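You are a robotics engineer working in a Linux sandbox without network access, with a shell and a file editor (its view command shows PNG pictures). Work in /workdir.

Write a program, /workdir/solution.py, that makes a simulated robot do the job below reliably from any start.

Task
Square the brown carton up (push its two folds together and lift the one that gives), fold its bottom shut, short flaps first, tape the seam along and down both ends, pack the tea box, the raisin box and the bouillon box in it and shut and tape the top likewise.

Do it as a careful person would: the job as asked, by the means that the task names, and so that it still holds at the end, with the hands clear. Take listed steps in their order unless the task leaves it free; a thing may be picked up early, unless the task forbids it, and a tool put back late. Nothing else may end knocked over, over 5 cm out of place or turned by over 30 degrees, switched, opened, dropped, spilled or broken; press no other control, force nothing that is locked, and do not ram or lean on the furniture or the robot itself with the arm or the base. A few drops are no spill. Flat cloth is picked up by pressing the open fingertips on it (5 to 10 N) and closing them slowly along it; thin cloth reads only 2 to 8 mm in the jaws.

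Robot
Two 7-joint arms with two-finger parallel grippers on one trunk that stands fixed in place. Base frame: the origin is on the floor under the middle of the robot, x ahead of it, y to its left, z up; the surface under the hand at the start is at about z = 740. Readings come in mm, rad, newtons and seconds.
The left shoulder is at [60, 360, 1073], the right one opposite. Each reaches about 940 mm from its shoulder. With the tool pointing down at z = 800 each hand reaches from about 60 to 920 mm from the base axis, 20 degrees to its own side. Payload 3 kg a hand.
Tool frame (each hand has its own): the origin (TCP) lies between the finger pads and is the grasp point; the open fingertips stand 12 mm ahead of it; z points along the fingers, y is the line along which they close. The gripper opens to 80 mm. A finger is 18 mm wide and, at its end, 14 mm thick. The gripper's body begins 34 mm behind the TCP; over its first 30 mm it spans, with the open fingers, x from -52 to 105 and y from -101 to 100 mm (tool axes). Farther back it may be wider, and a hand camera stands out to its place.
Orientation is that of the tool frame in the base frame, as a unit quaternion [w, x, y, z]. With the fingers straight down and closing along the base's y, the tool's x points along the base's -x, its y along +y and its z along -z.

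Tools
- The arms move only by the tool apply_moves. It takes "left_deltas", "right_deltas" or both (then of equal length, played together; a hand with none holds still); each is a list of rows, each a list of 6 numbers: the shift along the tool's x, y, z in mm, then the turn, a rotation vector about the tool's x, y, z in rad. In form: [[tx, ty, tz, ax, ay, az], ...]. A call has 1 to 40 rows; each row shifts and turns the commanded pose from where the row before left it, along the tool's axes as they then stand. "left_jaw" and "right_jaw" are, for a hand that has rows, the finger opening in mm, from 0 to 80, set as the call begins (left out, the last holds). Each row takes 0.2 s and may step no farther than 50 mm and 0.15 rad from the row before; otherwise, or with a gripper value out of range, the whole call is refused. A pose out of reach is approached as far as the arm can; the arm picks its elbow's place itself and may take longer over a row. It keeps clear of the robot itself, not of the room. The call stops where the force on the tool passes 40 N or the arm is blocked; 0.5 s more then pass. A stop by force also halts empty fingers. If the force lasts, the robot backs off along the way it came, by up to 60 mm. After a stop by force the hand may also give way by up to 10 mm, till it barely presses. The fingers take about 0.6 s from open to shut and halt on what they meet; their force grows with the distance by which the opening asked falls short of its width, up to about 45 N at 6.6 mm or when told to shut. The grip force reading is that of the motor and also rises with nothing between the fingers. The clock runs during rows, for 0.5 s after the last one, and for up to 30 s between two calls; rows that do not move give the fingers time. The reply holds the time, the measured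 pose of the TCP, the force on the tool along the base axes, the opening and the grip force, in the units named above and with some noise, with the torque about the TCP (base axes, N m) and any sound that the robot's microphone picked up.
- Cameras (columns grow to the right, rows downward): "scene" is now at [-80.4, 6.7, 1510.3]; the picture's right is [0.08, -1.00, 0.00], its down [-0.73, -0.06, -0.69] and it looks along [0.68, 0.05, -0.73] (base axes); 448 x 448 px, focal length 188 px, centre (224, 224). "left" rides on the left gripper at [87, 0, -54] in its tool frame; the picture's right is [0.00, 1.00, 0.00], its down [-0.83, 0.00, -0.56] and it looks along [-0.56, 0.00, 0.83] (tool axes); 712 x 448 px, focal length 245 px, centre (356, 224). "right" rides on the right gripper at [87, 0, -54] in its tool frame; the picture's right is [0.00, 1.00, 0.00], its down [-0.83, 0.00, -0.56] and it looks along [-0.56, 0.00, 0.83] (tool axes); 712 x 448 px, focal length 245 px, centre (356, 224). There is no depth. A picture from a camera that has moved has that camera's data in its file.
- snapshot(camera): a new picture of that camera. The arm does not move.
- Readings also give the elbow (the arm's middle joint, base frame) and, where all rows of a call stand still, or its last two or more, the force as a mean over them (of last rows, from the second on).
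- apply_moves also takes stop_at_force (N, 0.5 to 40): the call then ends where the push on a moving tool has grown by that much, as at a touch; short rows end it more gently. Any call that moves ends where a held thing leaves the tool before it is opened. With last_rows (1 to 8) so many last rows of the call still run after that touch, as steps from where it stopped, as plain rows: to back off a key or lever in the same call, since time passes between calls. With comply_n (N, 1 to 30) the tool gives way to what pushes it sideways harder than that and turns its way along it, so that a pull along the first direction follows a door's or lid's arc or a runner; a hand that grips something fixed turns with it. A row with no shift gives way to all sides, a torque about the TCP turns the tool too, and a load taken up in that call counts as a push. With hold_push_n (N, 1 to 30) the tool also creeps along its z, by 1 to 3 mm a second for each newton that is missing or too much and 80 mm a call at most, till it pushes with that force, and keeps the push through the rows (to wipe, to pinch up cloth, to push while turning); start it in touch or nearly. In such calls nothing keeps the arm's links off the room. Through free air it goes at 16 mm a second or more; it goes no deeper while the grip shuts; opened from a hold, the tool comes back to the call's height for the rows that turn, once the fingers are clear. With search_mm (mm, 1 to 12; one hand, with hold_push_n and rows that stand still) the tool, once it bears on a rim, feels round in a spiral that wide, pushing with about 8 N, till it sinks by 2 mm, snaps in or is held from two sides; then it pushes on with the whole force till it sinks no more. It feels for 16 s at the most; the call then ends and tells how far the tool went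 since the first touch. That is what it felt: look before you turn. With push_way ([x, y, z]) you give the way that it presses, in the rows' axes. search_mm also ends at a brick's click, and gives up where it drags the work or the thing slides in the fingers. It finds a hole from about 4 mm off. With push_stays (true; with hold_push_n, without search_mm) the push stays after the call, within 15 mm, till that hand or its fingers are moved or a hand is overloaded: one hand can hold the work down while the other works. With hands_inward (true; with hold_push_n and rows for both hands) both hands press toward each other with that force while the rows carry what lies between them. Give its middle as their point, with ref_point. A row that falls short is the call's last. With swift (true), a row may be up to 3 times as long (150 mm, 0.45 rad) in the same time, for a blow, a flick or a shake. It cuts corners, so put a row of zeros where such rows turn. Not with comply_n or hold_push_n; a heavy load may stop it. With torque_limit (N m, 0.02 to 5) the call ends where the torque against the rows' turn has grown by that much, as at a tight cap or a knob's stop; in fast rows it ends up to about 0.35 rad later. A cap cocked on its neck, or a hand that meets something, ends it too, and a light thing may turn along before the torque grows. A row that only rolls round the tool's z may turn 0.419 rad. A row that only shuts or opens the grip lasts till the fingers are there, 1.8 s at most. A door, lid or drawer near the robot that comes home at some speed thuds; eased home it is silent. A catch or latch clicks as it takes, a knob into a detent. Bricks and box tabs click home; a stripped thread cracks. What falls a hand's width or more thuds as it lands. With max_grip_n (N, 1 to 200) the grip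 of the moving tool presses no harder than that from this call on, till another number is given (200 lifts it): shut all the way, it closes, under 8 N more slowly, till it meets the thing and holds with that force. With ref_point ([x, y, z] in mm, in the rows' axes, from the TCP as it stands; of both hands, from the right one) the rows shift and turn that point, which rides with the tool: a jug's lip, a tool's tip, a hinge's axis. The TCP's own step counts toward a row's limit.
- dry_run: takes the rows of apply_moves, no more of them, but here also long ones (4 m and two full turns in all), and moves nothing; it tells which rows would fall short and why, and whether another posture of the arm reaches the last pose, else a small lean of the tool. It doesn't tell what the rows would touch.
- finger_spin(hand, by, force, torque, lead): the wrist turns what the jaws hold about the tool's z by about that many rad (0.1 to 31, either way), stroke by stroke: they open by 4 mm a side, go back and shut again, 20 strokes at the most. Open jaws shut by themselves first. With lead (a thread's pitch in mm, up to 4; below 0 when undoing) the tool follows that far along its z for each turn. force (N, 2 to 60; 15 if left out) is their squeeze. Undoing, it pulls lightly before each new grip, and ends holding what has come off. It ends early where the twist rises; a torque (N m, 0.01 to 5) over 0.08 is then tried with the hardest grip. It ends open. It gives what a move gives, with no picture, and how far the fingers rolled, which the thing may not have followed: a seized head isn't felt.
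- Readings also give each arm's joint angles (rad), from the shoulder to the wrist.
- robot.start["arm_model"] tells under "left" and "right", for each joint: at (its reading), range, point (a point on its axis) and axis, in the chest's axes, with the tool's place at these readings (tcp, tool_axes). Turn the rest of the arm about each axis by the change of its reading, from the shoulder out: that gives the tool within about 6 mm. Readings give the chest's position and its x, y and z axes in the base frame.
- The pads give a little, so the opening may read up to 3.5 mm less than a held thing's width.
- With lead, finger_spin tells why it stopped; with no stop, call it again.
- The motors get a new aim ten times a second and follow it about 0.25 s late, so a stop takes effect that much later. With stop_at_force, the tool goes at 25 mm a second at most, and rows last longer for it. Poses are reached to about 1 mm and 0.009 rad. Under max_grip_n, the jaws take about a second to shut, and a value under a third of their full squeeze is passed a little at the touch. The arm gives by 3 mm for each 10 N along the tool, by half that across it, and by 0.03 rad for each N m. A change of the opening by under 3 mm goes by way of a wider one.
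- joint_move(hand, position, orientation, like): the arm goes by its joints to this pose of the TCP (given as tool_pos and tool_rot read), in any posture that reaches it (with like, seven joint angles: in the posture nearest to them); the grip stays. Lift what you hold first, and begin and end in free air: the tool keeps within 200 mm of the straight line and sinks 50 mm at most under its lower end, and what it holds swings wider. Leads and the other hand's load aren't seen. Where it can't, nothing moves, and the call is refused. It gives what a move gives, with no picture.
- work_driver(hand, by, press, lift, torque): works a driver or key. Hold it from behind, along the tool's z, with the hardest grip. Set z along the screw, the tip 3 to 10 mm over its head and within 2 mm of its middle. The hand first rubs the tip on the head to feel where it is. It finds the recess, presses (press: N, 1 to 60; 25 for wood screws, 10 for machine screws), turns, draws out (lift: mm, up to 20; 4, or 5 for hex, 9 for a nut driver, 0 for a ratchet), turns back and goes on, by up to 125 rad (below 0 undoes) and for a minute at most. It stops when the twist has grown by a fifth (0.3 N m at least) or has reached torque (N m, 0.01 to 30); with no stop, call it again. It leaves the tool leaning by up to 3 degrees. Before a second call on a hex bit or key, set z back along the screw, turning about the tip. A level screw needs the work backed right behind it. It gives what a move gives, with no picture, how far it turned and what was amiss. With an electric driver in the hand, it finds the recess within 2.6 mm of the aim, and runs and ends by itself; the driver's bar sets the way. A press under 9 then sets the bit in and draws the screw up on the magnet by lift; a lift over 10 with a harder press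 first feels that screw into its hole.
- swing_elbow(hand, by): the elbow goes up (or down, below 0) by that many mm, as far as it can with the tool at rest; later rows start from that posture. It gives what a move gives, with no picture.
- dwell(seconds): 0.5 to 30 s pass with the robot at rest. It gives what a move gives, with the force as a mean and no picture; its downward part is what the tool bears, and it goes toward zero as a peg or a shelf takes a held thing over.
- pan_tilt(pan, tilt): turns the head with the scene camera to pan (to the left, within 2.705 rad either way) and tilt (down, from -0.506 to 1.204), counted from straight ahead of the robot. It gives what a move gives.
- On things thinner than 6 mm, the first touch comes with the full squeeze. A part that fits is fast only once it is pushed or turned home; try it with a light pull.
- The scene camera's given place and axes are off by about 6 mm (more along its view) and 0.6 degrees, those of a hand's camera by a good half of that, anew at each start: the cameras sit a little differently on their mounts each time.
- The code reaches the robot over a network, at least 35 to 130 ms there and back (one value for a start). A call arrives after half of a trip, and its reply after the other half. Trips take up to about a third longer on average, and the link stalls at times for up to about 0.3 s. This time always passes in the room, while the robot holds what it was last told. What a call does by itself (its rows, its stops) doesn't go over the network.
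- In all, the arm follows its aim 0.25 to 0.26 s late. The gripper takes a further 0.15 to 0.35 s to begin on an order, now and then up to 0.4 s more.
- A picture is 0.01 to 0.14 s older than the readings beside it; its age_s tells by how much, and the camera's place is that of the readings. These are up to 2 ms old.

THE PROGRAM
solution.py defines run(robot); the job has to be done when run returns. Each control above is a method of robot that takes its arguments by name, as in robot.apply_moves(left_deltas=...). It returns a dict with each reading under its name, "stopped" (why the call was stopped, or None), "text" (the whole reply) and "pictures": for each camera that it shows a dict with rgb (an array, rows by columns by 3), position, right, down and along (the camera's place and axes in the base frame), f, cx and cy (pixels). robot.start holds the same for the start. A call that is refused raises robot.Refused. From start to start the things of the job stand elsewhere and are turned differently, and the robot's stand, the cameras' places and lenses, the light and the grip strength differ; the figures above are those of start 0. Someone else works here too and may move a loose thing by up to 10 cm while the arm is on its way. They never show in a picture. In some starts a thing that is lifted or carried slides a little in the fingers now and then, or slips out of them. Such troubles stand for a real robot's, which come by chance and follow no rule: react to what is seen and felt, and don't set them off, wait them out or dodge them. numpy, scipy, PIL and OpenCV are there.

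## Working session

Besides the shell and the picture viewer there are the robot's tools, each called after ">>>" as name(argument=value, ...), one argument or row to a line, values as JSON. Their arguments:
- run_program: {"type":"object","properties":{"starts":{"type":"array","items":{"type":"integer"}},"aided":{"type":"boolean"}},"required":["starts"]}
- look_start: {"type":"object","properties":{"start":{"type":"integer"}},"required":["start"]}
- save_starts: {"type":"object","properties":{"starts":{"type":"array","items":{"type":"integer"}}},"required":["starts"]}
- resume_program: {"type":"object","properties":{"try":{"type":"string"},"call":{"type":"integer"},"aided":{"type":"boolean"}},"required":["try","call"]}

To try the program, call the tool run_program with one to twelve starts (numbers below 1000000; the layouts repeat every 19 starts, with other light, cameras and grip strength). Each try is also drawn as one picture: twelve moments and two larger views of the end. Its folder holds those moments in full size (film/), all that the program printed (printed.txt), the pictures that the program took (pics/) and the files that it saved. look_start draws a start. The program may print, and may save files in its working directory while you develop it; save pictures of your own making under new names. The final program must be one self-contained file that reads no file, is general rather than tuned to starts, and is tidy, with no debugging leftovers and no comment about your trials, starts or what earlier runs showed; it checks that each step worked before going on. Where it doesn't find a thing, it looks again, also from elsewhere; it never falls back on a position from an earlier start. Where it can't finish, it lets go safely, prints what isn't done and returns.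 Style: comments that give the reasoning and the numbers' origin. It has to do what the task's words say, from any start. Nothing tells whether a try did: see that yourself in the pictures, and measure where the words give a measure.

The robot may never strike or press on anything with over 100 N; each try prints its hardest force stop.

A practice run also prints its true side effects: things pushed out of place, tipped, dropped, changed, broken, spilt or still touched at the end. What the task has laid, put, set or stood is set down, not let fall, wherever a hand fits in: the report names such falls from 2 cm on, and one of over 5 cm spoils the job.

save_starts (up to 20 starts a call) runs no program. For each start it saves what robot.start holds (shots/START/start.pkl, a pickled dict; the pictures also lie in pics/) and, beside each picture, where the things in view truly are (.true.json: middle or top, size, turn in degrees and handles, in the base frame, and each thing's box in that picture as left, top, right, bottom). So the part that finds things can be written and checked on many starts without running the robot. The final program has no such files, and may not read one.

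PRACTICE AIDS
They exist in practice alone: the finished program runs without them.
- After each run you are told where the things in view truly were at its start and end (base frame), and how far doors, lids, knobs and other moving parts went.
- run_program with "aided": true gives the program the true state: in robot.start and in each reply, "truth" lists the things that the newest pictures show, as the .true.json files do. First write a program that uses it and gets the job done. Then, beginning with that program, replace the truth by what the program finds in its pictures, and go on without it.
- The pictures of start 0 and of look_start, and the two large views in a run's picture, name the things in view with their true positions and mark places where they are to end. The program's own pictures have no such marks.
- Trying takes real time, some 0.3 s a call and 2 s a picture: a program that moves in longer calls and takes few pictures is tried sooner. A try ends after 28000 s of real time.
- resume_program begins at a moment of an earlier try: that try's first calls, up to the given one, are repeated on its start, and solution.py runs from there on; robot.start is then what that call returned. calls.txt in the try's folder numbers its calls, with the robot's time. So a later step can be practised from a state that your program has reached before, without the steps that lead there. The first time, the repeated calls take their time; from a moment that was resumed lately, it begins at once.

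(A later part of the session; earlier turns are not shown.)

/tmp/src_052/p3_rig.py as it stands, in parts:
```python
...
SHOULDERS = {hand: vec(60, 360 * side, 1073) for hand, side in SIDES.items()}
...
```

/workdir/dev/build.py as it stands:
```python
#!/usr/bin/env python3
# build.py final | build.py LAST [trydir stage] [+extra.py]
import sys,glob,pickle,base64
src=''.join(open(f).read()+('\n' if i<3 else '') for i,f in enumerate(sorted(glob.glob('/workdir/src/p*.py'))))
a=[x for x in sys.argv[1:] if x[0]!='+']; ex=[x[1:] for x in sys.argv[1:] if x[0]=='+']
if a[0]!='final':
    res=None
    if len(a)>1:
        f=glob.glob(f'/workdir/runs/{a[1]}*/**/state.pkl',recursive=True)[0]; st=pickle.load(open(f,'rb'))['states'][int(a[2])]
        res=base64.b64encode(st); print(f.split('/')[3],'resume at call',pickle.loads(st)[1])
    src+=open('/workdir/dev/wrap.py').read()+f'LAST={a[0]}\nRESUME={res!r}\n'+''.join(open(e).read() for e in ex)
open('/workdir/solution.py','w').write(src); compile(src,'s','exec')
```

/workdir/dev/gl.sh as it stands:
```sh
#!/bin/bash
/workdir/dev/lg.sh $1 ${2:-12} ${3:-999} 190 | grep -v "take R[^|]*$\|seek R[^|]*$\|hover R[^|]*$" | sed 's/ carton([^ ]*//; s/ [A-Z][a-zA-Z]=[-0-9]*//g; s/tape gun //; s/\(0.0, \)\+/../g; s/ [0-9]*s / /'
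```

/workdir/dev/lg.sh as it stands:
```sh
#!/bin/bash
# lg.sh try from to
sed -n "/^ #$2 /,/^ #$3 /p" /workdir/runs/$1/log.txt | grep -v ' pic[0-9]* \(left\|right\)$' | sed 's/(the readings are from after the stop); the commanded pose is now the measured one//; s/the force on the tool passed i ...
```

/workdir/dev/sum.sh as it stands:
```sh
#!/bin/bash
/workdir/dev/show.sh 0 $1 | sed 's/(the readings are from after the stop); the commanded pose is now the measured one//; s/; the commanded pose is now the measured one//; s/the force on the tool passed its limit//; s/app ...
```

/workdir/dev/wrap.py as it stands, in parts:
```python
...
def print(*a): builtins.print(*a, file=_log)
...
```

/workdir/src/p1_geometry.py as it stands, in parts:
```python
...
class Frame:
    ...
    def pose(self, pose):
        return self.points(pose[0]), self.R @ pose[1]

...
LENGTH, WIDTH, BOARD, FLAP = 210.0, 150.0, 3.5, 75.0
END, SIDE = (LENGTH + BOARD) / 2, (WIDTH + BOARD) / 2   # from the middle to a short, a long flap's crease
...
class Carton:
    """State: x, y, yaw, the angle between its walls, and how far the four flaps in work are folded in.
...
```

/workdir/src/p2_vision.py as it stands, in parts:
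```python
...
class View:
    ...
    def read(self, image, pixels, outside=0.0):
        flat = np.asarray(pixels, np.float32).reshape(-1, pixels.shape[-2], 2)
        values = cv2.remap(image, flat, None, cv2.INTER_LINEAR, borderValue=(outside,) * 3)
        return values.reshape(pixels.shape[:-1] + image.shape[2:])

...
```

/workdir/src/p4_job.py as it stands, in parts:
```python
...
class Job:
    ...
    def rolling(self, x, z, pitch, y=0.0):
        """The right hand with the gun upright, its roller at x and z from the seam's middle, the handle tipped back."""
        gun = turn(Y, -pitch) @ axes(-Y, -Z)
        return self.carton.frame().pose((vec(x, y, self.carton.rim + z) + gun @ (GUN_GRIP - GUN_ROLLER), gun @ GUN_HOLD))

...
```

```bash
cd /workdir; for s in 6 50; do dev/gl.sh 056_start$s 12 140 | grep -v "lower R.*t[01] *$\| take R.*w22 |\|put R\|put_gun_back\| fell " | sed 's/q\[[^]]*\]//; s/F([^)]*)//' | cut -c1-130; echo; done
```

```text
  FIND#12 ok  (776,-449,34,0) err(1.2 0.5 -0.1)
== FELL (-90, 29) from 0
 #17 lower R(692,-479,895)w22 | gun(718,-479,861)y0t90 
 #18 lower R(692,-480,853)w22 TOUCH | gun(718,-481,819)y0t90 
 #19 release R(692,-480,854)w80 | gun(699,-482,812)y2t90 
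 #20 roll_over R(690,-326,980)w80 | gun(652,-384,789)y-51t90 
  FIND#22 NO  (733,-480,0,0) err(81.0 -96.
  FIND#25 ok  (653,-382,-51,21)-90 err
  FIND#27 ok  (650,-381,-50,21)-90 err(-2.0 3.5 0.6)
== FELL (-50, 0) from -90
 #30 take R(619,-358,792)w46 | gun(651,-385,789)y-50t90 
 #31 take R(619,-357,873)w46 | gun(651,-385,870)y-50t90 
 #32 lower R(694,-479,847)w46 | gun(731,-489,831)y0t140 
 #33 lower R(693,-479,816)w46 TOUCH | gun(730,-489,800)y0t140 
 #34 release R(693,-479,815)w80 | gun(737,-477,790)y11t163 
 #35 roll_over R(690,-367,1008)w80 | gun(736,-470,767)y8t176 
== RECOVER
  FIND#38 NO  (751,-485,0,0) err(15.5
  FIND#41 ok  (735,-469,7,1)180 err(-1.
  FIND#43 ok  (733,-470,8,3)180 err(-3.1 0.2 -0.1)
 #48 lower R(692,-481,897)w22 | gun(738,-473,852)y5t88 
 #49 lower R(692,-481,864)w22 TOUCH | gun(739,-473,819)y5t88 
 #50 release R(692,-480,864)w80 | gun(723,-472,812)y5t90 
 #51 roll_over R(693,-633,976)w80 | gun(693,-549,802)y58t90 
 #52 hover R(691,-462,928)w80 | gun(665,-594,789)y57t90 
  FIND#53 NO  (751,-480,0,3)180 err(86.
  FIND#56 ok  (663,-593,58,21)-90 err(-1.6 1
  FIND#58 ok  (663,-596,58,19)-90 err(-1.8 -2.3 1.1)
 #61 take R(648,-631,794)w46 | gun(665,-593,789)y57t90 
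 #62 take R(649,-631,875)w46 | gun(666,-593,870)y58t90 
 #63 lower R(689,-477,851)w46 | gun(727,-460,843)y-1t40 
 #64 lower R(689,-476,805)w46 | gun(727,-459,797)y-2t40 
 #65 release R(689,-476,804)w80 | gun(734,-470,789)y-8t19 
 #66 roll_over R(689,-595,1006)w80 | gun(728,-484,769)y-7 
  FIND#68 ok  (729,-484,-6,0) err(1.2 -0.3 0.9)
  FIND#70 ok  (729,-485,-6,0) err(0.7 -0.5 0.6)
 #75 lower R(751,-483,809)w22 | gun(776,-445,808)y34 
 #76 lower R(751,-482,770)w22 TOUCH | gun(776,-444,769)y34 
 #77 release R(752,-482,771)w38 | gun(777,-444,769)y34 
  FIND#80 ok  (778,-444,34,0) err(1.0 0.1 0.2)
  FIND#82 ok  (778,-444,34,0) err(0.9 -0.1 0.2)
== FELL (90, 18) from 0
 #87 lower R(692,-478,895)w22 | gun(737,-478,899)y-1t90 
 #88 lower R(692,-478,848)w22 | gun(737,-478,852)y-1t90 
 #89 release R(692,-478,848)w80 | gun(727,-478,830)y-1t90 
 #90 roll_over R(692,-631,971)w80 | gun(728,-607,944)y27t98 
== RECOVER
  FIND#93 NO  (753,-481,0,0) err(25.3 126.0 -27.0)
  FIND#96 NO  (753,-481,0,0) err(25.3 126.0 -27.0)
  FIND#98 NO  (753,-481,0,0) err(25.3 126.0 -27.0)
  FIND#100 NO  (753,-481,0,0) err(25.3 126.0 -27.0)
== TROUBLE the is not to be seen
 #101 let_go L(576,351,1101)w0 R(689,-599,1091)w80
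== END ok 218s
ERR [[1.91, 3.28, 4.31], [0.29, 0.47, 0.68]]

  FIND#12 ok  (752,-503,11,0) err(-0.7 -0.1 0.7)
== FELL (-90, 29) from 0
 #17 lower R(687,-480,896)w22 | gun(715,-481,861)y1t89 
 #18 lower R(686,-481,854)w22 TOUCH | gun(714,-481,819)y1t90 
 #19 release R(686,-480,855)w80 | gun(693,-481,811)y1t90 
 #20 roll_over R(689,-329,982)w80 | gun(651,-379,789)y-54t90 
  FIND#22 NO  (729,-480,0,0) err(78.0 -10
  FIND#25 ok  (651,-377,-53,21)-90 err(-0
  FIND#27 ok  (649,-375,-53,23)-90 err(-2.3 4.3 0.5)
== FELL (-50, 0) from -90
 #30 take R(618,-348,789)w46 | gun(650,-381,789)y-54t90 
 #31 take R(619,-348,868)w46 | gun(651,-381,868)y-54t90 
 #32 lower R(688,-480,849)w46 | gun(730,-489,833)y-1t140 
 #33 lower R(688,-480,816)w46 TOUCH | gun(730,-490,800)y-1t140 
 #34 release R(688,-480,815)w80 | gun(737,-477,789)y12t164 
 #35 roll_over R(687,-366,1007)w80 | gun(730,-472,767)y13t176 leaflet(1032,-140,873)y-93 
== RECOVER
  FIND#38 ok  (725,-473,13,6)180 err(-4.8 -1
  FIND#40 ok  (726,-472,14,3)180 err(-4.3 0.4 0.7)
 #45 lower R(688,-480,895)w22 | gun(729,-448,853)y30t78 
 #46 lower R(687,-480,862)w22 TOUCH | gun(728,-447,820)y30t78 
 #47 release R(687,-480,861)w80 | gun(718,-427,817)y19t90 
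 #48 roll_over R(689,-630,980)w80
  FIND#50 ok  (716,-426,19,-26)-90 err(-2.
  FIND#52 ok  (716,-426,19,-27)-90 err(-2.0 1.3 -0.0)
 #55 take R(696,-440,849)w46 | gun(717,-427,817)y19t90 
 #56 take R(697,-441,929)w46 | gun(717,-428,895)y19t90 
 #57 lower R(691,-478,849)w46 | gun(726,-459,840)y2t40 
 #58 lower R(690,-478,807)w46 TOUCH | gun(725,-459,799)y2t40 
 #59 release R(690,-479,806)w80 | gun(733,-471,791)y-7t20 
 #60 roll_over R(688,-597,1007)w80 | gun(725,-490,769)y-7 
  FIND#62 ok  (724,-490,-7,0) err(-0.9 0.4 0.4)
  FIND#64 ok  (725,-490,-6,0) err(-0.1 0.4 0.6)
 #66 take R(682,-503,770)w38 | gun(725,-490,769)y-6 
 #69 lower R(716,-526,808)w22 | gun(754,-501,808)y11 
 #70 lower R(716,-527,769)w22 TOUCH | gun(754,-502,769)y11 
 #71 release R(717,-527,771)w38
  FIND#74 ok  (753,-502,11,0) err(-0.6 0.1 -0.0)
  FIND#76 ok  (754,-502,11,0) err(-0.4 0.1 0.1)
== FELL (90, 18) from 0
 #78 take R(715,-527,769)w38 | gun(754,-502,769)y11t1 
 #81 lower R(688,-481,894)w22 | gun(735,-483,897)y-1t90 
 #82 lower R(688,-480,846)w22 | gun(735,-482,849)y-1t90 
 #83 release R(689,-480,846)w80 | gun(725,-482,829)y-1t90 
 #84 roll_over R(688,-632,968)w80 | gun(726,-610,940)y26t97 
== RECOVER
  FIND#87 ok  (683,-565,40,0) err(-1.2 -0.8 0.6)
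  FIND#89 ok  (684,-564,39,0) err(-0.3 -0.3 0.4)
 #91 take R(663,-604,770)w38 | gun(684,-564,769)y40 
 #94 lower R(716,-526,810)w22 | gun(753,-501,809)y11 
 #96 release R(718,-526,770)w38 | gun(756,-501,769)y11 
  FIND#99 ok  (755,-501,11,0) err(-1.4 -0.0 0.3)
== END ok 176s
ERR [[1.55, 2.32, 3.51], [0.28, 0.46, 0.73]]
```

```bash
cd /workdir; cat dev/show.sh; python3 dev/build.py 99
```

```text
#!/bin/bash
# show.sh [tail] : summary of the last run's tries
cd /workdir; date +%T; n=${2:-$(ls runs | tail -1 | cut -d_ -f1)}
for d in runs/${n}_*; do echo "## $d"; grep -E 'STOP|NO q|slipped|thud|>>|Trying|Cut short' $d/log.txt | cut -c1-330 | head -8; grep -E '^== ' $d/log.txt | tail -2;  if [ "${1:-0}" != 0 ]; then sed '/== FAIL/q' $d/log.txt | tail -$1 | cut -c1-260; fi; done
```

>>> run_program(
  starts=[50,57,58,59,60,61],
  aided=true,
)

```text
start 50: the program ran to its end; ended at 410 s after 189 calls; force stops 0; side effects: tape gun is still touched; picture: runs/057_start50/film.png
truly, at the start (base frame, mm): brown carton middle [711.0, -83.0, 742.0], turned -82.0 degrees; tea box middle [690.0, 248.0, 760.0], turned -150.0 degrees; brown carton inside top [667.0, -89.0, 818.0], turned -82.0 degrees; raisin box middle [867.0, 195.0, 755.0], turned 22.0 degrees; bouillon box middle [687.0, 390.0, 756.0], turned -153.0 degrees; brown carton back bottom flap middle [642.0, -243.0, 751.0], turned to 0.0 degrees (shut 90.0, open 0.0); brown carton back wall middle [730.0, -232.0, 751.0], turned to 178.0 degrees (shut 90.0, open 0.0); brown carton front bottom flap middle [623.0, -95.0, 742.0], turned to 0.0 degrees (shut 90.0, open 0.0); brown carton left bottom flap middle [623.0, -64.0, 748.0], turned to 0.0 degrees (shut 90.0, open 0.0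); brown carton back top flap middle [818.0, -220.0, 751.0], turned to 0.0 degrees (shut 90.0, open 0.0); brown carton left wall middle [707.0, -53.0, 748.0], turned to 2.0 degrees (shut 90.0, open 0.0); red tape gun middle [753.0, -503.0, 769.0], turned 10.0 degrees; brown carton front top flap middle [799.0, -71.0, 742.0], turned to 0.0 degrees (shut 90.0, open 0.0); brown carton left top flap middle [791.0, -42.0, 748.0], turned to 0.0 degrees (shut 90.0, open 0.0)
truly, at the end (base frame, mm): tea box middle [690.0, 248.0, 760.0], turned -150.0 degrees; raisin box middle [570.0, 421.0, 755.0], turned -90.0 degrees; bouillon box middle [687.0, 390.0, 756.0], turned -153.0 degrees; red tape gun middle [527.0, -14.0, 1007.0], turned -12.0 degrees
truly, parts that move: brown carton back bottom flap turns from 90 (shut) to 0 (open) degrees: 0 at the start, -0.6 to 90.3 on the way, 90.3 at the end; brown carton back wall turns from 90 (shut) to 0 (open) degrees: 178 at the start, 46.1 to 178 on the way, 92.3 at the end; brown carton front bottom flap turns from 90 (shut) to 0 (open) degrees: 0 at the start, -0.8 to 90.3 on the way, 90.3 at the end; brown carton left bottom flap turns from 90 (shut) to 0 (open) degrees: 0 at the start, 0 to 114.6 on the way, 90 at the end; brown carton back top flap turns from 90 (shut) to 0 (open) degrees: 0 at the start, -0.2 to 3.1 on the way, 0.4 at the end; brown carton left wall turns from 90 (shut) to 0 (open) degrees: 2 at the start, 2 to 133.9 on the way, 87.7 at the end; brown carton front top flap turns from 90 (shut) to 0 (open) degrees: 0 at the start, -1.6 to 2.1 on the way, 1.5 at the end; brown carton left top flap turns from 90 (shut) to 0 (open) degrees: 0 at the start, 0 to 0 on the way, -0 at the end
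FAIL 8 Trouble('the right hand does not bear on the carton')

start 57: the program ran to its end; ended at 447 s after 213 calls; force stops 0; side effects: none; picture: runs/057_start57/film.png
truly, at the start (base frame, mm): brown carton middle [747.0, -211.0, 742.0], turned -86.0 degrees; tea box middle [683.0, 53.0, 760.0], turned -179.0 degrees; brown carton inside top [703.0, -215.0, 818.0], turned -86.0 degrees; raisin box middle [811.0, -19.0, 755.0], turned 80.0 degrees; bouillon box middle [698.0, 194.0, 756.0], turned -52.0 degrees; brown carton back bottom flap middle [670.0, -368.0, 751.0], turned to 0.0 degrees (shut 90.0, open 0.0); brown carton front bottom flap middle [658.0, -218.0, 742.0], turned to 0.0 degrees (shut 90.0, open 0.0); brown carton left bottom flap middle [660.0, -188.0, 748.0], turned to 0.0 degrees (shut 90.0, open 0.0); brown carton back wall middle [759.0, -361.0, 751.0], turned to 178.0 degrees (shut 90.0, open 0.0); brown carton left wall middle [745.0, -181.0, 748.0], turned to 2.0 degrees (shut 90.0, open 0.0); brown carton left top flap middle [829.0, -175.0, 748.0], turned to 0.0 degrees (shut 90.0, open 0.0); brown carton back top flap middle [847.0, -354.0, 751.0], turned to 0.0 degrees (shut 90.0, open 0.0); brown carton front top flap middle [836.0, -205.0, 742.0], turned to 0.0 degrees (shut 90.0, open 0.0)
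truly, at the end (base frame, mm): tea box middle [572.0, 323.0, 760.0], turned 90.0 degrees; brown carton inside top [81.0, 334.0, 78.0], turned -17.0 degrees; raisin box middle [702.0, 335.0, 755.0], turned 90.0 degrees; bouillon box middle [637.0, 252.0, 756.0], turned -90.0 degrees
truly, parts that move: brown carton back bottom flap turns from 90 (shut) to 0 (open) degrees: 0 at the start, -0.6 to 90.3 on the way, 90.3 at the end; brown carton front bottom flap turns from 90 (shut) to 0 (open) degrees: 0 at the start, -0.7 to 90.3 on the way, 90.3 at the end; brown carton left bottom flap turns from 90 (shut) to 0 (open) degrees: 0 at the start, 0 to 114.6 on the way, 90 at the end; brown carton back wall turns from 90 (shut) to 0 (open) degrees: 178 at the start, 46.5 to 178 on the way, 92.6 at the end; brown carton left wall turns from 90 (shut) to 0 (open) degrees: 2 at the start, 2 to 133.5 on the way, 87.4 at the end; brown carton left top flap turns from 90 (shut) to 0 (open) degrees: 0 at the start, 0 to 0 on the way, 0 at the end; brown carton back top flap turns from 90 (shut) to 0 (open) degrees: 0 at the start, -0.2 to 2.7 on the way, 1 at the end; brown carton front top flap turns from 90 (shut) to 0 (open) degrees: 0 at the start, -1.1 to 3.5 on the way, 0.4 at the end
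FAIL 8 Trouble('the carton does not look as it should')

start 58: the program ran to its end; ended at 644 s after 301 calls; force stops 0; side effects: none; picture: runs/057_start58/film.png
truly, at the start (base frame, mm): brown carton middle [773.0, -269.0, 742.0], turned -111.0 degrees; tea box middle [723.0, 14.0, 760.0], turned 32.0 degrees; brown carton inside top [731.0, -253.0, 818.0], turned -111.0 degrees; raisin box middle [832.0, -16.0, 755.0], turned -99.0 degrees; bouillon box middle [746.0, 189.0, 756.0], turned 85.0 degrees; brown carton back bottom flap middle [635.0, -376.0, 751.0], turned to 0.0 degrees (shut 90.0, open 0.0); brown carton back wall middle [718.0, -409.0, 751.0], turned to 178.0 degrees (shut 90.0, open 0.0); brown carton front bottom flap middle [690.0, -237.0, 742.0], turned to 0.0 degrees (shut 90.0, open 0.0); brown carton left bottom flap middle [705.0, -210.0, 748.0], turned to 0.0 degrees (shut 90.0, open 0.0); brown carton back top flap middle [801.0, -441.0, 751.0], turned to 0.0 degrees (shut 90.0, open 0.0); brown carton left wall middle [784.0, -241.0, 748.0], turned to 2.0 degrees (shut 90.0, open 0.0); brown carton front top flap middle [856.0, -302.0, 742.0], turned to 0.0 degrees (shut 90.0, open 0.0); brown carton left top flap middle [863.0, -272.0, 748.0], turned to 0.0 degrees (shut 90.0, open 0.0)
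truly, at the end (base frame, mm): brown carton middle [668.0, 53.0, 792.0], turned 1.0 degrees; brown carton front top flap middle [669.0, 15.0, 843.0], turned to 90.3 degrees (shut 90.0, open 0.0); brown carton back top flap middle [676.0, -62.0, 843.0], turned to 90.1 degrees (shut 90.0, open 0.0); brown carton left top flap middle [604.0, -23.0, 839.0], turned to 90.0 degrees (shut 90.0, open 0.0); brown carton back wall middle [676.0, -101.0, 792.0], turned to 92.6 degrees (shut 90.0, open 0.0); brown carton right top flap middle [741.0, -25.0, 839.0], turned to 90.0 degrees (shut 90.0, open 0.0); brown carton left wall middle [566.0, -25.0, 792.0], turned to 87.4 degrees (shut 90.0, open 0.0); brown carton right wall middle [779.0, -23.0, 792.0], turned to 87.4 degrees (shut 90.0, open 0.0)
truly, parts that move: brown carton back bottom flap turns from 90 (shut) to 0 (open) degrees: 0 at the start, -0.7 to 90.3 on the way, 90 at the end; brown carton back wall turns from 90 (shut) to 0 (open) degrees: 178 at the start, 48.2 to 178 on the way, 92.6 at the end; brown carton front bottom flap turns from 90 (shut) to 0 (open) degrees: 0 at the start, -0.9 to 90.3 on the way, 90 at the end; brown carton left bottom flap turns from 90 (shut) to 0 (open) degrees: 0 at the start, 0 to 114.4 on the way, 89.7 at the end; brown carton back top flap turns from 90 (shut) to 0 (open) degrees: 0 at the start, -1.4 to 90.3 on the way, 90.1 at the end; brown carton left wall turns from 90 (shut) to 0 (open) degrees: 2 at the start, 2 to 131.8 on the way, 87.4 at the end; brown carton front top flap turns from 90 (shut) to 0 (open) degrees: 0 at the start, -126.8 to 90.3 on the way, 90.3 at the end; brown carton left top flap turns from 90 (shut) to 0 (open) degrees: 0 at the start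, -117.1 to 114.8 on the way, 90 at the end
ok

start 59: the program ran to its end; ended at 327 s after 164 calls; force stops 0; side effects: carton on the floor; picture: runs/057_start59/film.png
truly, at the start (base frame, mm): brown carton middle [651.0, -151.0, 742.0], turned -89.0 degrees; tea box middle [619.0, 147.0, 760.0], turned -176.0 degrees; brown carton inside top [606.0, -152.0, 818.0], turned -89.0 degrees; raisin box middle [745.0, 49.0, 755.0], turned 168.0 degrees; bouillon box middle [765.0, 165.0, 756.0], turned -156.0 degrees; brown carton back bottom flap middle [566.0, -303.0, 751.0], turned to 0.0 degrees (shut 90.0, open 0.0); brown carton back wall middle [655.0, -301.0, 751.0], turned to 178.0 degrees (shut 90.0, open 0.0); brown carton front bottom flap middle [562.0, -153.0, 742.0], turned to 0.0 degrees (shut 90.0, open 0.0); brown carton left bottom flap middle [565.0, -123.0, 748.0], turned to 0.0 degrees (shut 90.0, open 0.0); brown carton left wall middle [650.0, -121.0, 748.0], turned to 2.0 degrees (shut 90.0, open 0.0); brown carton back top flap middle [744.0, -298.0, 751.0], turned to 0.0 degrees (shut 90.0, open 0.0); brown carton front top flap middle [740.0, -149.0, 742.0], turned to 0.0 degrees (shut 90.0, open 0.0); brown carton left top flap middle [735.0, -119.0, 748.0], turned to 0.0 degrees (shut 90.0, open 0.0); red tape gun middle [768.0, -516.0, 769.0], turned 24.0 degrees
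truly, at the end (base frame, mm): tea box middle [570.0, 398.0, 760.0], turned 90.0 degrees; raisin box middle [571.0, 279.0, 755.0], turned 90.0 degrees; bouillon box middle [650.0, 404.0, 756.0], turned 90.0 degrees
truly, parts that move: brown carton back bottom flap turns from 90 (shut) to 0 (open) degrees: 0 at the start, -0.9 to 90.3 on the way, 90.3 at the end; brown carton back wall turns from 90 (shut) to 0 (open) degrees: 178 at the start, 48.6 to 178 on the way, 92.5 at the end; brown carton front bottom flap turns from 90 (shut) to 0 (open) degrees: 0 at the start, -1 to 90.3 on the way, 90.3 at the end; brown carton left bottom flap turns from 90 (shut) to 0 (open) degrees: 0 at the start, 0 to 115.1 on the way, 90 at the end; brown carton left wall turns from 90 (shut) to 0 (open) degrees: 2 at the start, 2 to 131.4 on the way, 87.5 at the end; brown carton back top flap turns from 90 (shut) to 0 (open) degrees: 0 at the start, -0.2 to 3.1 on the way, 2.7 at the end; brown carton front top flap turns from 90 (shut) to 0 (open) degrees: 0 at the start, -1.7 to 1.7 on the way, -1.4 at the end; brown carton left top flap turns from 90 (shut) to 0 (open) degrees: 0 at the start, 0 to 0 on the way, 0 at the end
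FAIL 8 Trouble('the carton does not look as it should')

start 60: the program ran to its end; ended at 638 s after 297 calls; force stops 0; side effects: none; picture: runs/057_start60/film.png
truly, at the start (base frame, mm): brown carton middle [690.0, -118.0, 742.0], turned -78.0 degrees; tea box middle [630.0, 177.0, 760.0], turned 78.0 degrees; brown carton inside top [646.0, -127.0, 818.0], turned -78.0 degrees; raisin box middle [734.0, 76.0, 755.0], turned 23.0 degrees; bouillon box middle [729.0, 185.0, 756.0], turned -151.0 degrees; brown carton back bottom flap middle [634.0, -283.0, 751.0], turned to 0.0 degrees (shut 90.0, open 0.0); brown carton back wall middle [721.0, -265.0, 751.0], turned to 178.0 degrees (shut 90.0, open 0.0); red tape gun middle [736.0, -501.0, 769.0], turned 15.0 degrees; brown carton front bottom flap middle [603.0, -136.0, 742.0], turned to 0.0 degrees (shut 90.0, open 0.0); brown carton back top flap middle [808.0, -246.0, 751.0], turned to 0.0 degrees (shut 90.0, open 0.0); brown carton left bottom flap middle [601.0, -106.0, 748.0], turned to 0.0 degrees (shut 90.0, open 0.0); brown carton left wall middle [684.0, -89.0, 748.0], turned to 2.0 degrees (shut 90.0, open 0.0); brown carton front top flap middle [777.0, -100.0, 742.0], turned to 0.0 degrees (shut 90.0, open 0.0); brown carton left top flap middle [767.0, -71.0, 748.0], turned to 0.0 degrees (shut 90.0, open 0.0)
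truly, at the end (base frame, mm): brown carton middle [637.0, 56.0, 792.0], turned 1.0 degrees; brown carton front top flap middle [638.0, 18.0, 843.0], turned to 90.3 degrees (shut 90.0, open 0.0); brown carton back top flap middle [646.0, -59.0, 843.0], turned to 90.1 degrees (shut 90.0, open 0.0); brown carton left top flap middle [573.0, -20.0, 839.0], turned to 90.0 degrees (shut 90.0, open 0.0); brown carton back wall middle [646.0, -97.0, 792.0], turned to 92.6 degrees (shut 90.0, open 0.0); brown carton right top flap middle [710.0, -20.0, 839.0], turned to 90.0 degrees (shut 90.0, open 0.0); brown carton left wall middle [535.0, -22.0, 792.0], turned to 87.4 degrees (shut 90.0, open 0.0); brown carton right wall middle [748.0, -18.0, 792.0], turned to 87.4 degrees (shut 90.0, open 0.0)
truly, parts that move: brown carton back bottom flap turns from 90 (shut) to 0 (open) degrees: 0 at the start, -0.8 to 90.3 on the way, 90 at the end; brown carton back wall turns from 90 (shut) to 0 (open) degrees: 178 at the start, 49.5 to 178 on the way, 92.6 at the end; brown carton front bottom flap turns from 90 (shut) to 0 (open) degrees: 0 at the start, -1.2 to 90.3 on the way, 90 at the end; brown carton back top flap turns from 90 (shut) to 0 (open) degrees: 0 at the start, -1.3 to 90.3 on the way, 90.1 at the end; brown carton left bottom flap turns from 90 (shut) to 0 (open) degrees: 0 at the start, 0 to 112.9 on the way, 89.7 at the end; brown carton left wall turns from 90 (shut) to 0 (open) degrees: 2 at the start, 2 to 130.5 on the way, 87.4 at the end; brown carton front top flap turns from 90 (shut) to 0 (open) degrees: 0 at the start, -127.4 to 90.3 on the way, 90.3 at the end; brown carton left top flap turns from 90 (shut) to 0 (open) degrees: 0 at the start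, -114.5 to 112.8 on the way, 90 at the end
ok

start 61: the program ran to its end; ended at 747 s after 350 calls; force stops 0; side effects: none; picture: runs/057_start61/film.png
truly, at the start (base frame, mm): brown carton middle [748.0, -197.0, 742.0], turned -114.0 degrees; tea box middle [828.0, 200.0, 760.0], turned 73.0 degrees; brown carton inside top [707.0, -179.0, 818.0], turned -114.0 degrees; raisin box middle [820.0, 20.0, 755.0], turned 123.0 degrees; bouillon box middle [609.0, 25.0, 756.0], turned 47.0 degrees; brown carton back bottom flap middle [607.0, -299.0, 751.0], turned to 0.0 degrees (shut 90.0, open 0.0); brown carton right bottom flap middle [599.0, -328.0, 744.0], turned to -0.0 degrees (shut 90.0, open 0.0); brown carton back wall middle [688.0, -334.0, 751.0], turned to 178.0 degrees (shut 90.0, open 0.0); brown carton front bottom flap middle [667.0, -161.0, 742.0], turned to 0.0 degrees (shut 90.0, open 0.0); brown carton left bottom flap middle [682.0, -135.0, 748.0], turned to 0.0 degrees (shut 90.0, open 0.0); brown carton left wall middle [760.0, -169.0, 748.0], turned to 2.0 degrees (shut 90.0, open 0.0); brown carton back top flap middle [770.0, -369.0, 751.0], turned to 0.0 degrees (shut 90.0, open 0.0)
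truly, at the end (base frame, mm): brown carton middle [640.0, 53.0, 792.0], turned 0.0 degrees; brown carton front top flap middle [640.0, 15.0, 843.0], turned to 90.3 degrees (shut 90.0, open 0.0); brown carton back top flap middle [646.0, -62.0, 843.0], turned to 90.1 degrees (shut 90.0, open 0.0); brown carton left top flap middle [574.0, -22.0, 839.0], turned to 90.0 degrees (shut 90.0, open 0.0); brown carton back wall middle [646.0, -100.0, 792.0], turned to 92.5 degrees (shut 90.0, open 0.0); brown carton right top flap middle [712.0, -25.0, 839.0], turned to 90.0 degrees (shut 90.0, open 0.0); brown carton left wall middle [536.0, -23.0, 792.0], turned to 87.5 degrees (shut 90.0, open 0.0); brown carton right wall middle [750.0, -24.0, 792.0], turned to 87.5 degrees (shut 90.0, open 0.0)
truly, parts that move: brown carton back bottom flap turns from 90 (shut) to 0 (open) degrees: 0 at the start, -1.1 to 90.3 on the way, 90 at the end; brown carton right bottom flap turns from 90 (shut) to 0 (open) degrees: -0 at the start, -0 to 114.7 on the way, 89.7 at the end; brown carton back wall turns from 90 (shut) to 0 (open) degrees: 178 at the start, 45.7 to 178 on the way, 92.5 at the end; brown carton front bottom flap turns from 90 (shut) to 0 (open) degrees: 0 at the start, -1 to 90.3 on the way, 90 at the end; brown carton left bottom flap turns from 90 (shut) to 0 (open) degrees: 0 at the start, 0 to 114.1 on the way, 89.7 at the end; brown carton left wall turns from 90 (shut) to 0 (open) degrees: 2 at the start, 2 to 134.4 on the way, 87.5 at the end; brown carton back top flap turns from 90 (shut) to 0 (open) degrees: 0 at the start, -1.4 to 90.3 on the way, 90.1 at the end; brown carton front top flap turns from 90 (shut) to 0 (open) degrees: 0 at the start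, -126.3 to 90.3 on the way, 90.3 at the end
ok
```

```bash
cd /workdir; dev/sum.sh
```

```text
21:14:02
## runs/057_start50
 #91 194s roll_tape L(603,-29,935)F(-1,1,6)w80 R(679,-332,1072)F(-2,1,0)w0 STOP stopped in row 10 (right hand): the held thing left the tool | Ft=0 
Trying again to tape the bottom: stopped in row 10 (right hand): the held thing left the tool
Something slipped out of the right hand.
Trying again to tape the bottom: the tape did not tear off
 #176 389s roll_tape L(688,104,1006)w80 R(670,-21,1092)F(-1,1,-5)w22 heard=snap, thud, thud | carton(282,395,2)y-101 gun(695,-27,1043)y-27t86 
== 8 tape the bottom (call 84, 181s)
== FAIL in 8: Trouble('the right hand does not bear on the carton')
## runs/057_start57
Trying again to fold the bottom's long flaps: the left hand does not bear on the carton
Trying again to tape the bottom: the right hand does not bear on the carton
 #189 406s roll_tape R(476,7,1078)F(0,1,-5)w22 heard=thud, thud | carton(94,377,2)y-17 gun(518,0,1047)y-12t86 
Trying again to tape the bottom: the right hand does not bear on the carton
  FIND#207 carton NO q[0.0, 0.0, 0.0, 0.0, 0.0, 0.0, 0.09, 0.12] (638,-4,-4,87,90,90,87,84)
  FIND#210 carton NO q[0.0, 0.0, 0.0, 0.0, 0.0, 0.0, 0.0, 0.0] (638,-4,-4,87,90,90,87,84)
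== 8 tape the bottom (call 135, 274s)
== FAIL in 8: Trouble('the carton does not look as it should')
## runs/057_start58
== 19 tape the top (call 264, 551s)
== END ok 644s
## runs/057_start59
 #16 24s lower L(616,163,833)F(0,2,1)w0 STOP stopped in row 2 (left hand): the held thing left the tool
Something slipped out of the left hand.
 #46 74s take L(764,166,823)w0 STOP stopped in row 2 (left hand): the held thing left the tool | bouillon(761,162,756)y-156 
 #47 75s take L(764,166,823)w0 STOP stopped in row 1 (left hand): the held thing left the tool
Trying again to make room: stopped in row 1 (left hand): the held thing left the tool
Something slipped out of the left hand.
 #139 280s roll_tape L(686,92,1003)w80 heard=snap, thud | carton(323,163,109)y-90t89 gun(710,-36,1052)y-31t85 
Trying again to tape the bottom: the right hand does not bear on the carton
== 8 tape the bottom (call 124, 242s)
== FAIL in 8: Trouble('the carton does not look as it should')
## runs/057_start60
== 19 tape the top (call 259, 546s)
== END ok 638s
## runs/057_start61
 #153 336s lower R(716,-589,810)w0 heard=thud STOP stopped in row 20 (right hand): the held thing left the tool | gun(784,-717,767)y16t176 
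Something slipped out of the right hand.
  FIND#168 tape gun NO q[0.09, 0.0, 0.07, 0.0, 0.0, 0.09, 0.03, 0.12, 0.06, 0.11, 0.1, 0.06, 0.12, 0.3, 0.14, 0.29, 0.1, 0.11, 0.08, 0.33, 0.22, 0.3, 0.08, 0.11] (747,-480,0,3)180 err(86.0 113.0 -55.0)
 #177 389s take R(642,-632,873)w0 STOP stopped in row 3 (right hand): the held thing left the tool | gun(792,-681,769)y29 
Something slipped out of the right hand.
== 19 tape the top (call 311, 655s)
== END ok 747s
```

```bash
cd /workdir; dev/lg.sh 057_start57 104 190 200 | grep -v "hover\|take R\| take L" | sed 's/ [0-9]*s / /; s/w80//; s/w79//; s/ [A-Z][tW]=[-0-9]*//g'
```

```text
 #104 fold_long_flaps L(648,-9,1041) R(649,-70,945)F(2,1,7)w80 | carton(651,45,866)y-180t90 Lb=88 
 #105 fold_long_flaps R(649,-68,933)F(-1,-1,18) | Bb=90 Lb=90 
 #106 fold_long_flaps L(611,116,989) R(649,-67,933)F(-2,0,19)w80
 #107 fold_long_flaps L(612,0,941)F(-2,-2,6) R(649,-67,933)F(1,1,17)w80 | carton(651,46,866)y-180t90 Fb=81 
 #108 fold_long_flaps L(603,-31,933)F(0,1,16) R(649,-68,933)F(0,-1,17)w80 | carton(651,44,866)y-180t90 Fb=90 
 #109 fold_long_flaps L(603,-32,933)F(0,0,16) R(579,-172,1106)w80 | carton(651,43,866)y-180t90 
 #110 press L(603,-32,933)F(0,1,22)
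 #111 press L(603,-32,933)F(0,0,14)
 #112 press L(603,-32,933)F(-3,1,22)
 #113 press L(603,-32,933)F(-2,2,13)
 #114 press L(603,-32,933)F(-1,2,22) | carton(651,42,866)y-180t90 
 #115 press L(603,-32,933)F(0,0,14) | carton(651,43,866)y-180t90 
 #116 press L(603,-32,933)F(0,0,22)
 #117 press L(603,-32,933)F(0,1,14)
 #118 press L(603,-32,933)F(-1,1,21)
Trying again to fold the bottom's long flaps: the left hand does not bear on the carton
 #119 let_go L(592,2,1050) R(574,-183,1155)w80 | carton(646,62,866)y177t90 Fb=53 Bb=53 
 #120 see_carton L(578,111,1108)w0 R(579,-170,1107)w0
 #121 unwind left [0.187, -0.045, 0.216, 2.086, 0.229, 0.915, -0.852]
 #122 unwind right [0.143, -0.099, 0.154, 2.14, 0.26, 0.939, -0.972]
  FIND#124 carton ok q[0.53, 0.54, 0.51, 0.51, 0.52, 0.52, 0.56, 0.54] (639,-18,-2,86,61,58,5,18) err(-0.6 -2.6 0.8)
 #125 fold_long_flaps L(639,5,1041) R(634,-124,992)w80
 #126 fold_long_flaps L(640,4,932)F(-1,0,9) | carton(650,75,866)y175t90 Fb=90 
 #127 fold_long_flaps L(640,4,932)F(-1,-2,9) R(638,-53,945)F(0,0,8)w80 | carton(650,74,866)y175t90 Bb=69 
 #128 fold_long_flaps L(640,7,1040) | carton(649,73,866)y175t90 Bb=73 Fb=53 
 #129 fold_long_flaps R(639,-52,933)F(-3,0,18) | Bb=90 
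 #130 fold_long_flaps L(609,129,991) R(639,-52,933)F(-4,1,18)w80
 #131 fold_long_flaps L(606,18,939)F(-1,1,3) R(639,-53,933)F(-4,-1,19)w80 | carton(649,72,866)y175t90 Fb=86 
 #132 fold_long_flaps L(594,-14,933)F(1,2,17) R(639,-53,933)F(-4,-1,19)w80 | Fb=88 
 #133 fold_long_flaps L(594,-15,933)F(0,0,17) R(579,-170,1107)w80 | carton(649,71,866)y175t90 
 #134 see_carton L(594,-15,933)F(1,1,17) R(580,-170,1108)w0
  FIND#135 carton ok q[0.77] (639,-4,-6,88,90,90,89,90) err(-0.6 1.0 -1.3)
== 8 tape the bottom (call 135, 274s)
  FIND#137 tape gun ok q[1.0] (753,-617,10,0) err(-0.7 -0.7 0.1)
 #142 roll_tape L(594,-15,933)F(0,0,17) R(672,-8,1173)F(0,0,-4)w22 | gun(707,-11,1145)y-7t90 
 #143 roll_tape L(594,-15,933)F(-1,1,17) R(808,-24,1055)F(-1,0,-5)w22 | gun(825,-26,1013)y-132t90 
 #144 roll_tape L(594,-15,933)F(0,0,16) R(788,-22,1056)F(3,-1,-4)w22 | gun(806,-24,1014)y-21t90 
 #145 press L(594,-15,933)F(0,0,18) R(785,-22,1055)F(4,0,-3)w22 heard=rip | gun(804,-23,1014)y-16t90 
 #146 press L(594,-15,933)F(-1,0,17) R(784,-21,1055)F(4,-1,-4)w22 | gun(803,-23,1014)y-15t90 
 #147 press L(594,-15,933)F(-1,1,18) R(781,-21,1056)F(4,0,-4)w22 | gun(801,-23,1014)y-14t90 
 #148 press L(594,-15,933)F(-1,1,17) R(778,-21,1056)F(5,-1,-4)w23 | gun(798,-23,1015)y-12t90 
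 #149 roll_tape L(594,-15,933)F(-2,1,16) R(717,-14,1111)F(4,0,-1)w26 heard=rip, rip | gun(749,-17,1077)y-9t88 
 #150 press L(594,-15,933)F(0,1,18) R(718,-14,1107)F(6,0,-3)w26 | gun(750,-17,1072)y-9t88 
 #151 press L(594,-15,933)F(-1,0,17) R(718,-14,1106)F(5,0,0)w26 | gun(750,-17,1071)y-9t88 
 #152 press L(594,-15,933)F(-1,1,16) R(718,-14,1099)F(5,0,-3)w26 heard=rip | carton(648,71,866)y175t90 gun(751,-17,1065)y-11t87 
 #153 press L(594,-15,933)F(-2,1,17) R(718,-14,1095)F(6,-1,-3)w26 | gun(750,-18,1061)y-11t87 
 #154 press L(594,-15,933)F(-2,-1,17) R(717,-14,1091)F(6,0,-4)w26 | gun(750,-18,1057)y-11t87 
 #155 press L(594,-15,933)F(-2,0,17) R(718,-14,1086)F(5,0,-4)w26 | gun(751,-18,1052)y-11t87 
 #156 press L(594,-15,933)F(-2,1,17) R(717,-14,1083)F(6,-1,-4)w26 | gun(750,-18,1049)y-11t87 
 #157 press L(594,-15,933)F(-2,1,17) R(718,-14,1080)F(5,0,-2)w26 heard=rip | gun(751,-18,1046)y-11t87 
 #158 press L(594,-16,933)F(-3,0,17) R(718,-14,1076)F(5,0,-3)w26 | gun(751,-18,1042)y-10t88 
Trying again to tape the bottom: the right hand does not bear on the carton
 #159 let_go L(594,-16,933)F(-2,1,17) R(717,-13,1194)F(0,0,-4)w22 heard=rip, snap | gun(742,-16,1150)y-12t89 
 #160 lower L(594,-16,933)F(-1,1,17) R(716,-639,809)F(0,1,-3)w22 | gun(759,-614,809)y10t1 
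 #161 lower R(717,-640,769)F(0,0,-3)w22 TOUCH | carton(647,71,866)y176t90 gun(760,-615,769)y10t1 
 #162 release R(717,-639,769)F(1,0,2)w38 | gun(761,-614,769)y10 
 #163 put R(716,-639,877)w38
 #164 let_go L(586,19,1058) R(700,-642,1049)w38 | carton(647,73,866)y176t90 
 #165 see_carton L(581,110,1111)w0 R(576,-173,1108)w0
  FIND#167 carton ok q[0.97] (638,-4,-4,87,90,90,87,84) err(-0.8 -0.2 0.0)
 #168 hold_down L(593,-1,946)
 #169 hold_down L(593,1,933)F(0,-1,16)
 #170 press L(593,1,933)F(-2,0,19)
  FIND#172 tape gun ok q[1.0] (761,-614,10,0) err(-0.3 -0.2 0.1)
 #177 roll_tape L(593,1,933)F(-2,0,20) R(669,-8,1172)F(1,0,-4)w22 | gun(705,-9,1145)y-4t90 
 #178 roll_tape L(593,1,933)F(-1,0,20) R(805,-17,1056)F(0,-1,-4)w22 | gun(822,-17,1014)y-71t90 
 #179 roll_tape L(593,1,933)F(-2,0,19) R(786,-16,1057)F(4,0,-4)w22 | gun(805,-17,1016)y-22t89 
 #180 press L(593,1,933)F(-2,0,20) R(782,-15,1056)F(4,0,-4)w22 heard=rip | gun(801,-16,1015)y-16t89 
 #181 press L(593,1,933)F(-1,0,20) R(778,-15,1056)F(4,0,-3)w23 | gun(799,-16,1016)y-13t89 
 #182 roll_tape L(593,1,933)F(-2,0,20) R(717,-11,1112)F(5,0,0)w25 heard=rip, rip | gun(749,-12,1078)y-6t88 
 #183 press L(593,1,933)F(-1,0,20) R(718,-10,1107)F(5,0,-2)w25 | gun(750,-12,1073)y-8t88 
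 #184 press L(593,1,933)F(-2,0,20) R(718,-11,1106)F(5,0,1)w26 | gun(750,-13,1072)y-7t88 
 #185 press L(593,1,933)F(-3,1,20) R(718,-11,1099)F(6,0,-3)w26 heard=rip | gun(750,-13,1066)y-9t87 
 #186 roll_tape L(593,1,933)F(-3,0,20) R(668,-6,1101)F(6,0,2)w31 heard=rip | gun(708,-10,1073)y-13t82 
 #187 press L(593,1,933)F(-1,0,20) R(667,-7,1100)F(5,0,3)w31 | gun(707,-11,1072)y-12t82 
 #188 roll_tape L(681,115,1006) heard=snap | carton(186,132,319)y65t106 gun(691,-12,1048)y-29t86 
 #189 roll_tape R(476,7,1078)F(0,1,-5)w22 heard=thud, thud | carton(94,377,2)y-17 gun(518,0,1047)y-12t86 
 #190 press R(476,7,1074)F(-1,-1,-3)w22 | gun(518,0,1043)y-12t86 
```

```bash
cd /workdir; dev/lg.sh 057_start59 128 142 200 | sed 's/ [0-9]*s / /; s/w80//; s/w79//; s/ [A-Z][tW]=[-0-9]*//g'; echo; dev/lg.sh 057_start50 89 95 200 | sed 's/ [0-9]*s / /; s/w80//; s/w79//; s/ [A-Z][tW]=[-0-9]*//g'
```

```text
 #128 take L(604,-30,933)F(-2,1,17) R(738,-550,770)w38
 #129 take L(604,-30,933)F(-1,1,17) R(737,-550,769)F(-1,0,3)w22 | gun(768,-517,769)y24 
 #130 take L(604,-30,933)F(-2,1,18) R(737,-550,948)F(-1,-1,-5)w22 | gun(768,-517,948)y24 
 #131 roll_tape L(604,-30,933)F(-1,0,18) R(682,-31,1171)F(0,-1,-4)w22 | gun(718,-32,1143)y-2t90 
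 #132 roll_tape L(604,-30,933)F(-2,1,19) R(818,-33,1054)F(0,0,-3)w22 | gun(835,-34,1012)y-117t89 
 #133 roll_tape L(604,-30,933)F(-1,1,18) R(798,-34,1055)F(5,1,-5)w22 heard=rip | gun(817,-35,1014)y-22t89 
 #134 roll_tape L(604,-30,933)F(-2,1,17) R(738,-32,1110)F(7,0,0)w24 heard=rip, rip | gun(768,-33,1075)y-4t89 
 #135 press L(604,-30,933)F(-2,1,17) R(738,-33,1108)F(5,0,1)w24 | gun(768,-33,1073)y-4t89 
 #136 press L(604,-30,933)F(-2,0,18) R(738,-33,1102)F(6,0,-1)w24 heard=rip | gun(769,-34,1068)y-6t88 
 #137 press L(604,-30,933)F(-3,1,18) R(738,-33,1097)F(6,0,-4)w25 | gun(769,-34,1062)y-7t87 
 #138 roll_tape L(604,-30,933)F(-1,2,18) R(687,-32,1102)F(4,0,5)w29 | gun(726,-34,1073)y-11t82 
 #139 roll_tape L(686,92,1003) heard=snap, thud | carton(323,163,109)y-90t89 gun(710,-36,1052)y-31t85 
 #140 roll_tape R(487,-28,1080)F(1,-1,-4)w22 | carton(322,162,108)y-51t89 gun(528,-33,1049)y-10t86 
 #141 press R(487,-28,1076)F(0,1,-3)w22 | gun(528,-33,1045)y-10t86 
 #142 press R(487,-29,1072)F(0,0,-4)w22 | gun(528,-34,1041)y-10t86 

 #89 take L(602,-29,933)F(-1,1,23) R(716,-527,769)F(-1,-1,3)w22 | gun(753,-503,769)y11 
 #90 take L(602,-29,933)F(-2,0,23) R(714,-526,948)F(1,0,-4)w22 | gun(751,-502,948)y11 
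 #91 roll_tape L(603,-29,935)F(-1,1,6) R(679,-332,1072)F(-2,1,0)w0 STOP stopped in row 10 (right hand): the held thing left the tool; the commanded pose is now the measured one | 
Trying again to tape the bottom: stopped in row 10 (right hand): the held thing left the tool; the commanded pose is now the measured one
 #92 let_go L(603,-29,935)F(0,2,6) R(678,-333,1190)w0
Something slipped out of the right hand.
 #93 let_go L(593,5,1060) R(674,-368,1228)w0 | carton(654,57,866)y176t90 Fb=53 Bb=53 
 #94 see_carton L(579,110,1112)w0 R(580,-172,1108)w0
 #95 unwind left [0.094, -0.045, 0.307, 2.07, 0.241, 0.93, -0.853]
```

```bash
cd /workdir; cat dev/x_fine.py; cat > /tmp/t.py <<'E'
exec(open('/workdir/dev/off.py').read())
j=object.__new__(Job)
def d(pose):
    x,y,z=(SHOULDERS['right']-pose[0])@pose[1]; return math.hypot(math.hypot(x,y)-88,z+209)
wall=END+BOARD/2+12
for sealed in (0,1):
 for x0 in (625,650,672):
  j.carton=Carton('standing',sealed,x0,-30,0)
  print(sealed,x0,'far',[round(d(j.rolling(wall+15,-45,p))) for p in (0,4)],'top',{x:[round(d(j.rolling(x,7,p))) for p in (-5,-10,-16)] for x in (105,85,35)},'near',[round(d(j.rolling(-wall-a,-45,p))) for a,p in ((0,85),(0,60),(110,35))])
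E
python3 /tmp/t.py; for s in 052_start45 052_start47 052_start52 052_start55 052_start6 057_start58 057_start60 057_start61 057_start50; do echo -n "$s "; grep -m14 "roll_tape\|press.* R(" runs/$s/log.txt | sed -n 's/.*R(\([0-9]*\),[^)]*)\(F([^)]*)\)\?w\([0-9]*\).*/\1\2w\3/p' | sed 's/,-\?[0-9]*,/,/' | tr '\n' ' '; echo; done
```

```text
_mv = Rig.move
def fine(self, legs, step=40.0, **k):
    if len(legs) < 6 or step != 7: return _mv(self, legs, step, **k)
    for leg in legs[:6]:
        st = dict(self.aim)
        for j in (1, 2, 3):
            _mv(self, [{h: after(st[h], row(st[h], p) * j / 3) for h, p in leg.items()}], step)
            print("   aim", self.aim["left"][0], self.aim["right"][0], "is", self.pose("left")[0], self.pose("right")[0], PX.T["brown carton"]["centre"])
        self.robot.snapshot(camera="left"); self.robot.snapshot(camera="right")
    raise KeyError
Rig.move = fine
0 625 far [661, 644] top {105: [657, 676, 699], 85: [637, 657, 680], 35: [589, 608, 631]} near [224, 229, 195]
0 650 far [685, 669] top {105: [681, 701, 724], 85: [661, 681, 704], 35: [613, 633, 655]} near [240, 247, 213]
0 672 far [707, 690] top {105: [702, 722, 746], 85: [683, 703, 726], 35: [634, 654, 677]} near [255, 264, 230]
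1 625 far [660, 643] top {105: [651, 671, 695], 85: [631, 652, 676], 35: [582, 603, 626]} near [258, 248, 205]
1 650 far [685, 668] top {105: [675, 696, 720], 85: [656, 676, 700], 35: [607, 627, 651]} near [274, 265, 222]
1 672 far [706, 689] top {105: [697, 717, 742], 85: [677, 698, 722], 35: [628, 649, 673]} near [288, 282, 238]
052_start45 683F(0,-5)w22 820F(0,-5)w22 799F(4,-3)w22 796F(4,-4)w22 794F(4,-3)w22 791F(5,-4)w22 728F(1,8)w22 679F(2,8)w22 679F(1,2)w22 490w22 489F(-1,5)w22 353F(-6,-4)w22 353F(-7,-4)w22 
052_start47 677F(-1,-4)w22 813F(0,-4)w22 794F(5,-4)w22 792F(5,-4)w22 789F(6,-5)w22 726F(2,7)w22 677F(1,6)w22 677F(0,7)w22 482w22 482F(-1,8)w22 482F(0,6)w22 349F(-7,-4)w22 349F(-5,-4)w22 350F(-9,-3)w22 
052_start52 711F(0,-5)w22 846F(-1,-5)w22 825F(3,-5)w22 822F(4,-4)w22 757F(1,8)w22 757F(1,3)w22 708F(2,4)w22 708F(-1,5)w22 512F(-2,3)w22 378F(-9,-3)w22 378F(-8,-3)w22 350F(0,-4)w22 406F(0,-3)w22 388F(0,-4)w22 
052_start55 681F(0,-4)w22 814F(0,-4)w22 796F(5,-3)w22 794F(6,-4)w22 734F(8,0)w23 734F(7,4)w23 682F(1,11)w26 681F(1,9)w24 680F(1,4)w22 680F(0,5)w22 486F(1,3)w22 348F(-7,-4)w22 349F(-8,-4)w22 321F(0,-4)w22 
052_start6 686F(0,-4)w22 822F(-1,-4)w22 802F(3,-4)w22 799F(6,-4)w22 736F(0,6)w22 686F(1,6)w22 686F(-1,7)w22 492F(0,2)w22 355F(-6,-5)w22 357F(-9,-3)w22 357F(-10,-3)w22 329F(-1,-5)w22 386F(0,-4)w22 366F(0,-4)w22 
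057_start58 712F(0,-4)w22 848F(1,-5)w22 827F(3,-4)w22 825F(5,-3)w22 823F(7,-4)w22 758F(0,5)w22 708F(2,7)w22 708F(0,8)w22 516F(0,4)w22 380F(-7,-4)w22 381F(-9,-2)w22 353F(0,-4)w22 410F(0,-4)w22 390F(-1,-4)w22 
057_start60 688F(0,-3)w22 826F(0,-3)w22 805F(4,-4)w22 803F(5,-4)w22 800F(5,-4)w22 798F(5,-4)w22 796F(6,-6)w22 732F(1,7)w22 682F(0,8)w22 682F(1,9)w22 495F(1,4)w22 494F(1,6)w22 357F(-9,-4)w22 358F(-10,-2)w22 
057_start61 691F(1,-5)w22 824F(0,-5)w22 805F(3,-5)w22 802F(5,-3)w22 799F(6,-4)w22 737F(5,4)w24 684F(2,10)w22 684F(1,4)w22 685F(-1,5)w22 494F(0,4)w22 358F(-8,-5)w22 358F(-6,-3)w22 360F(-12,-4)w22 332F(1,-4)w22 
057_start50 679F(-2,0)w0 675F(0,-4)w22 811F(-1,-4)w22 791F(4,-4)w22 788F(3,-4)w22 786F(4,-3)w22 783F(4,-4)w23 722F(4,0)w25 722F(4,-1)w26 721F(4,2)w26 722F(5,-2)w26 670F(2,6)w31 670F(1,8)w31 482w26 
```

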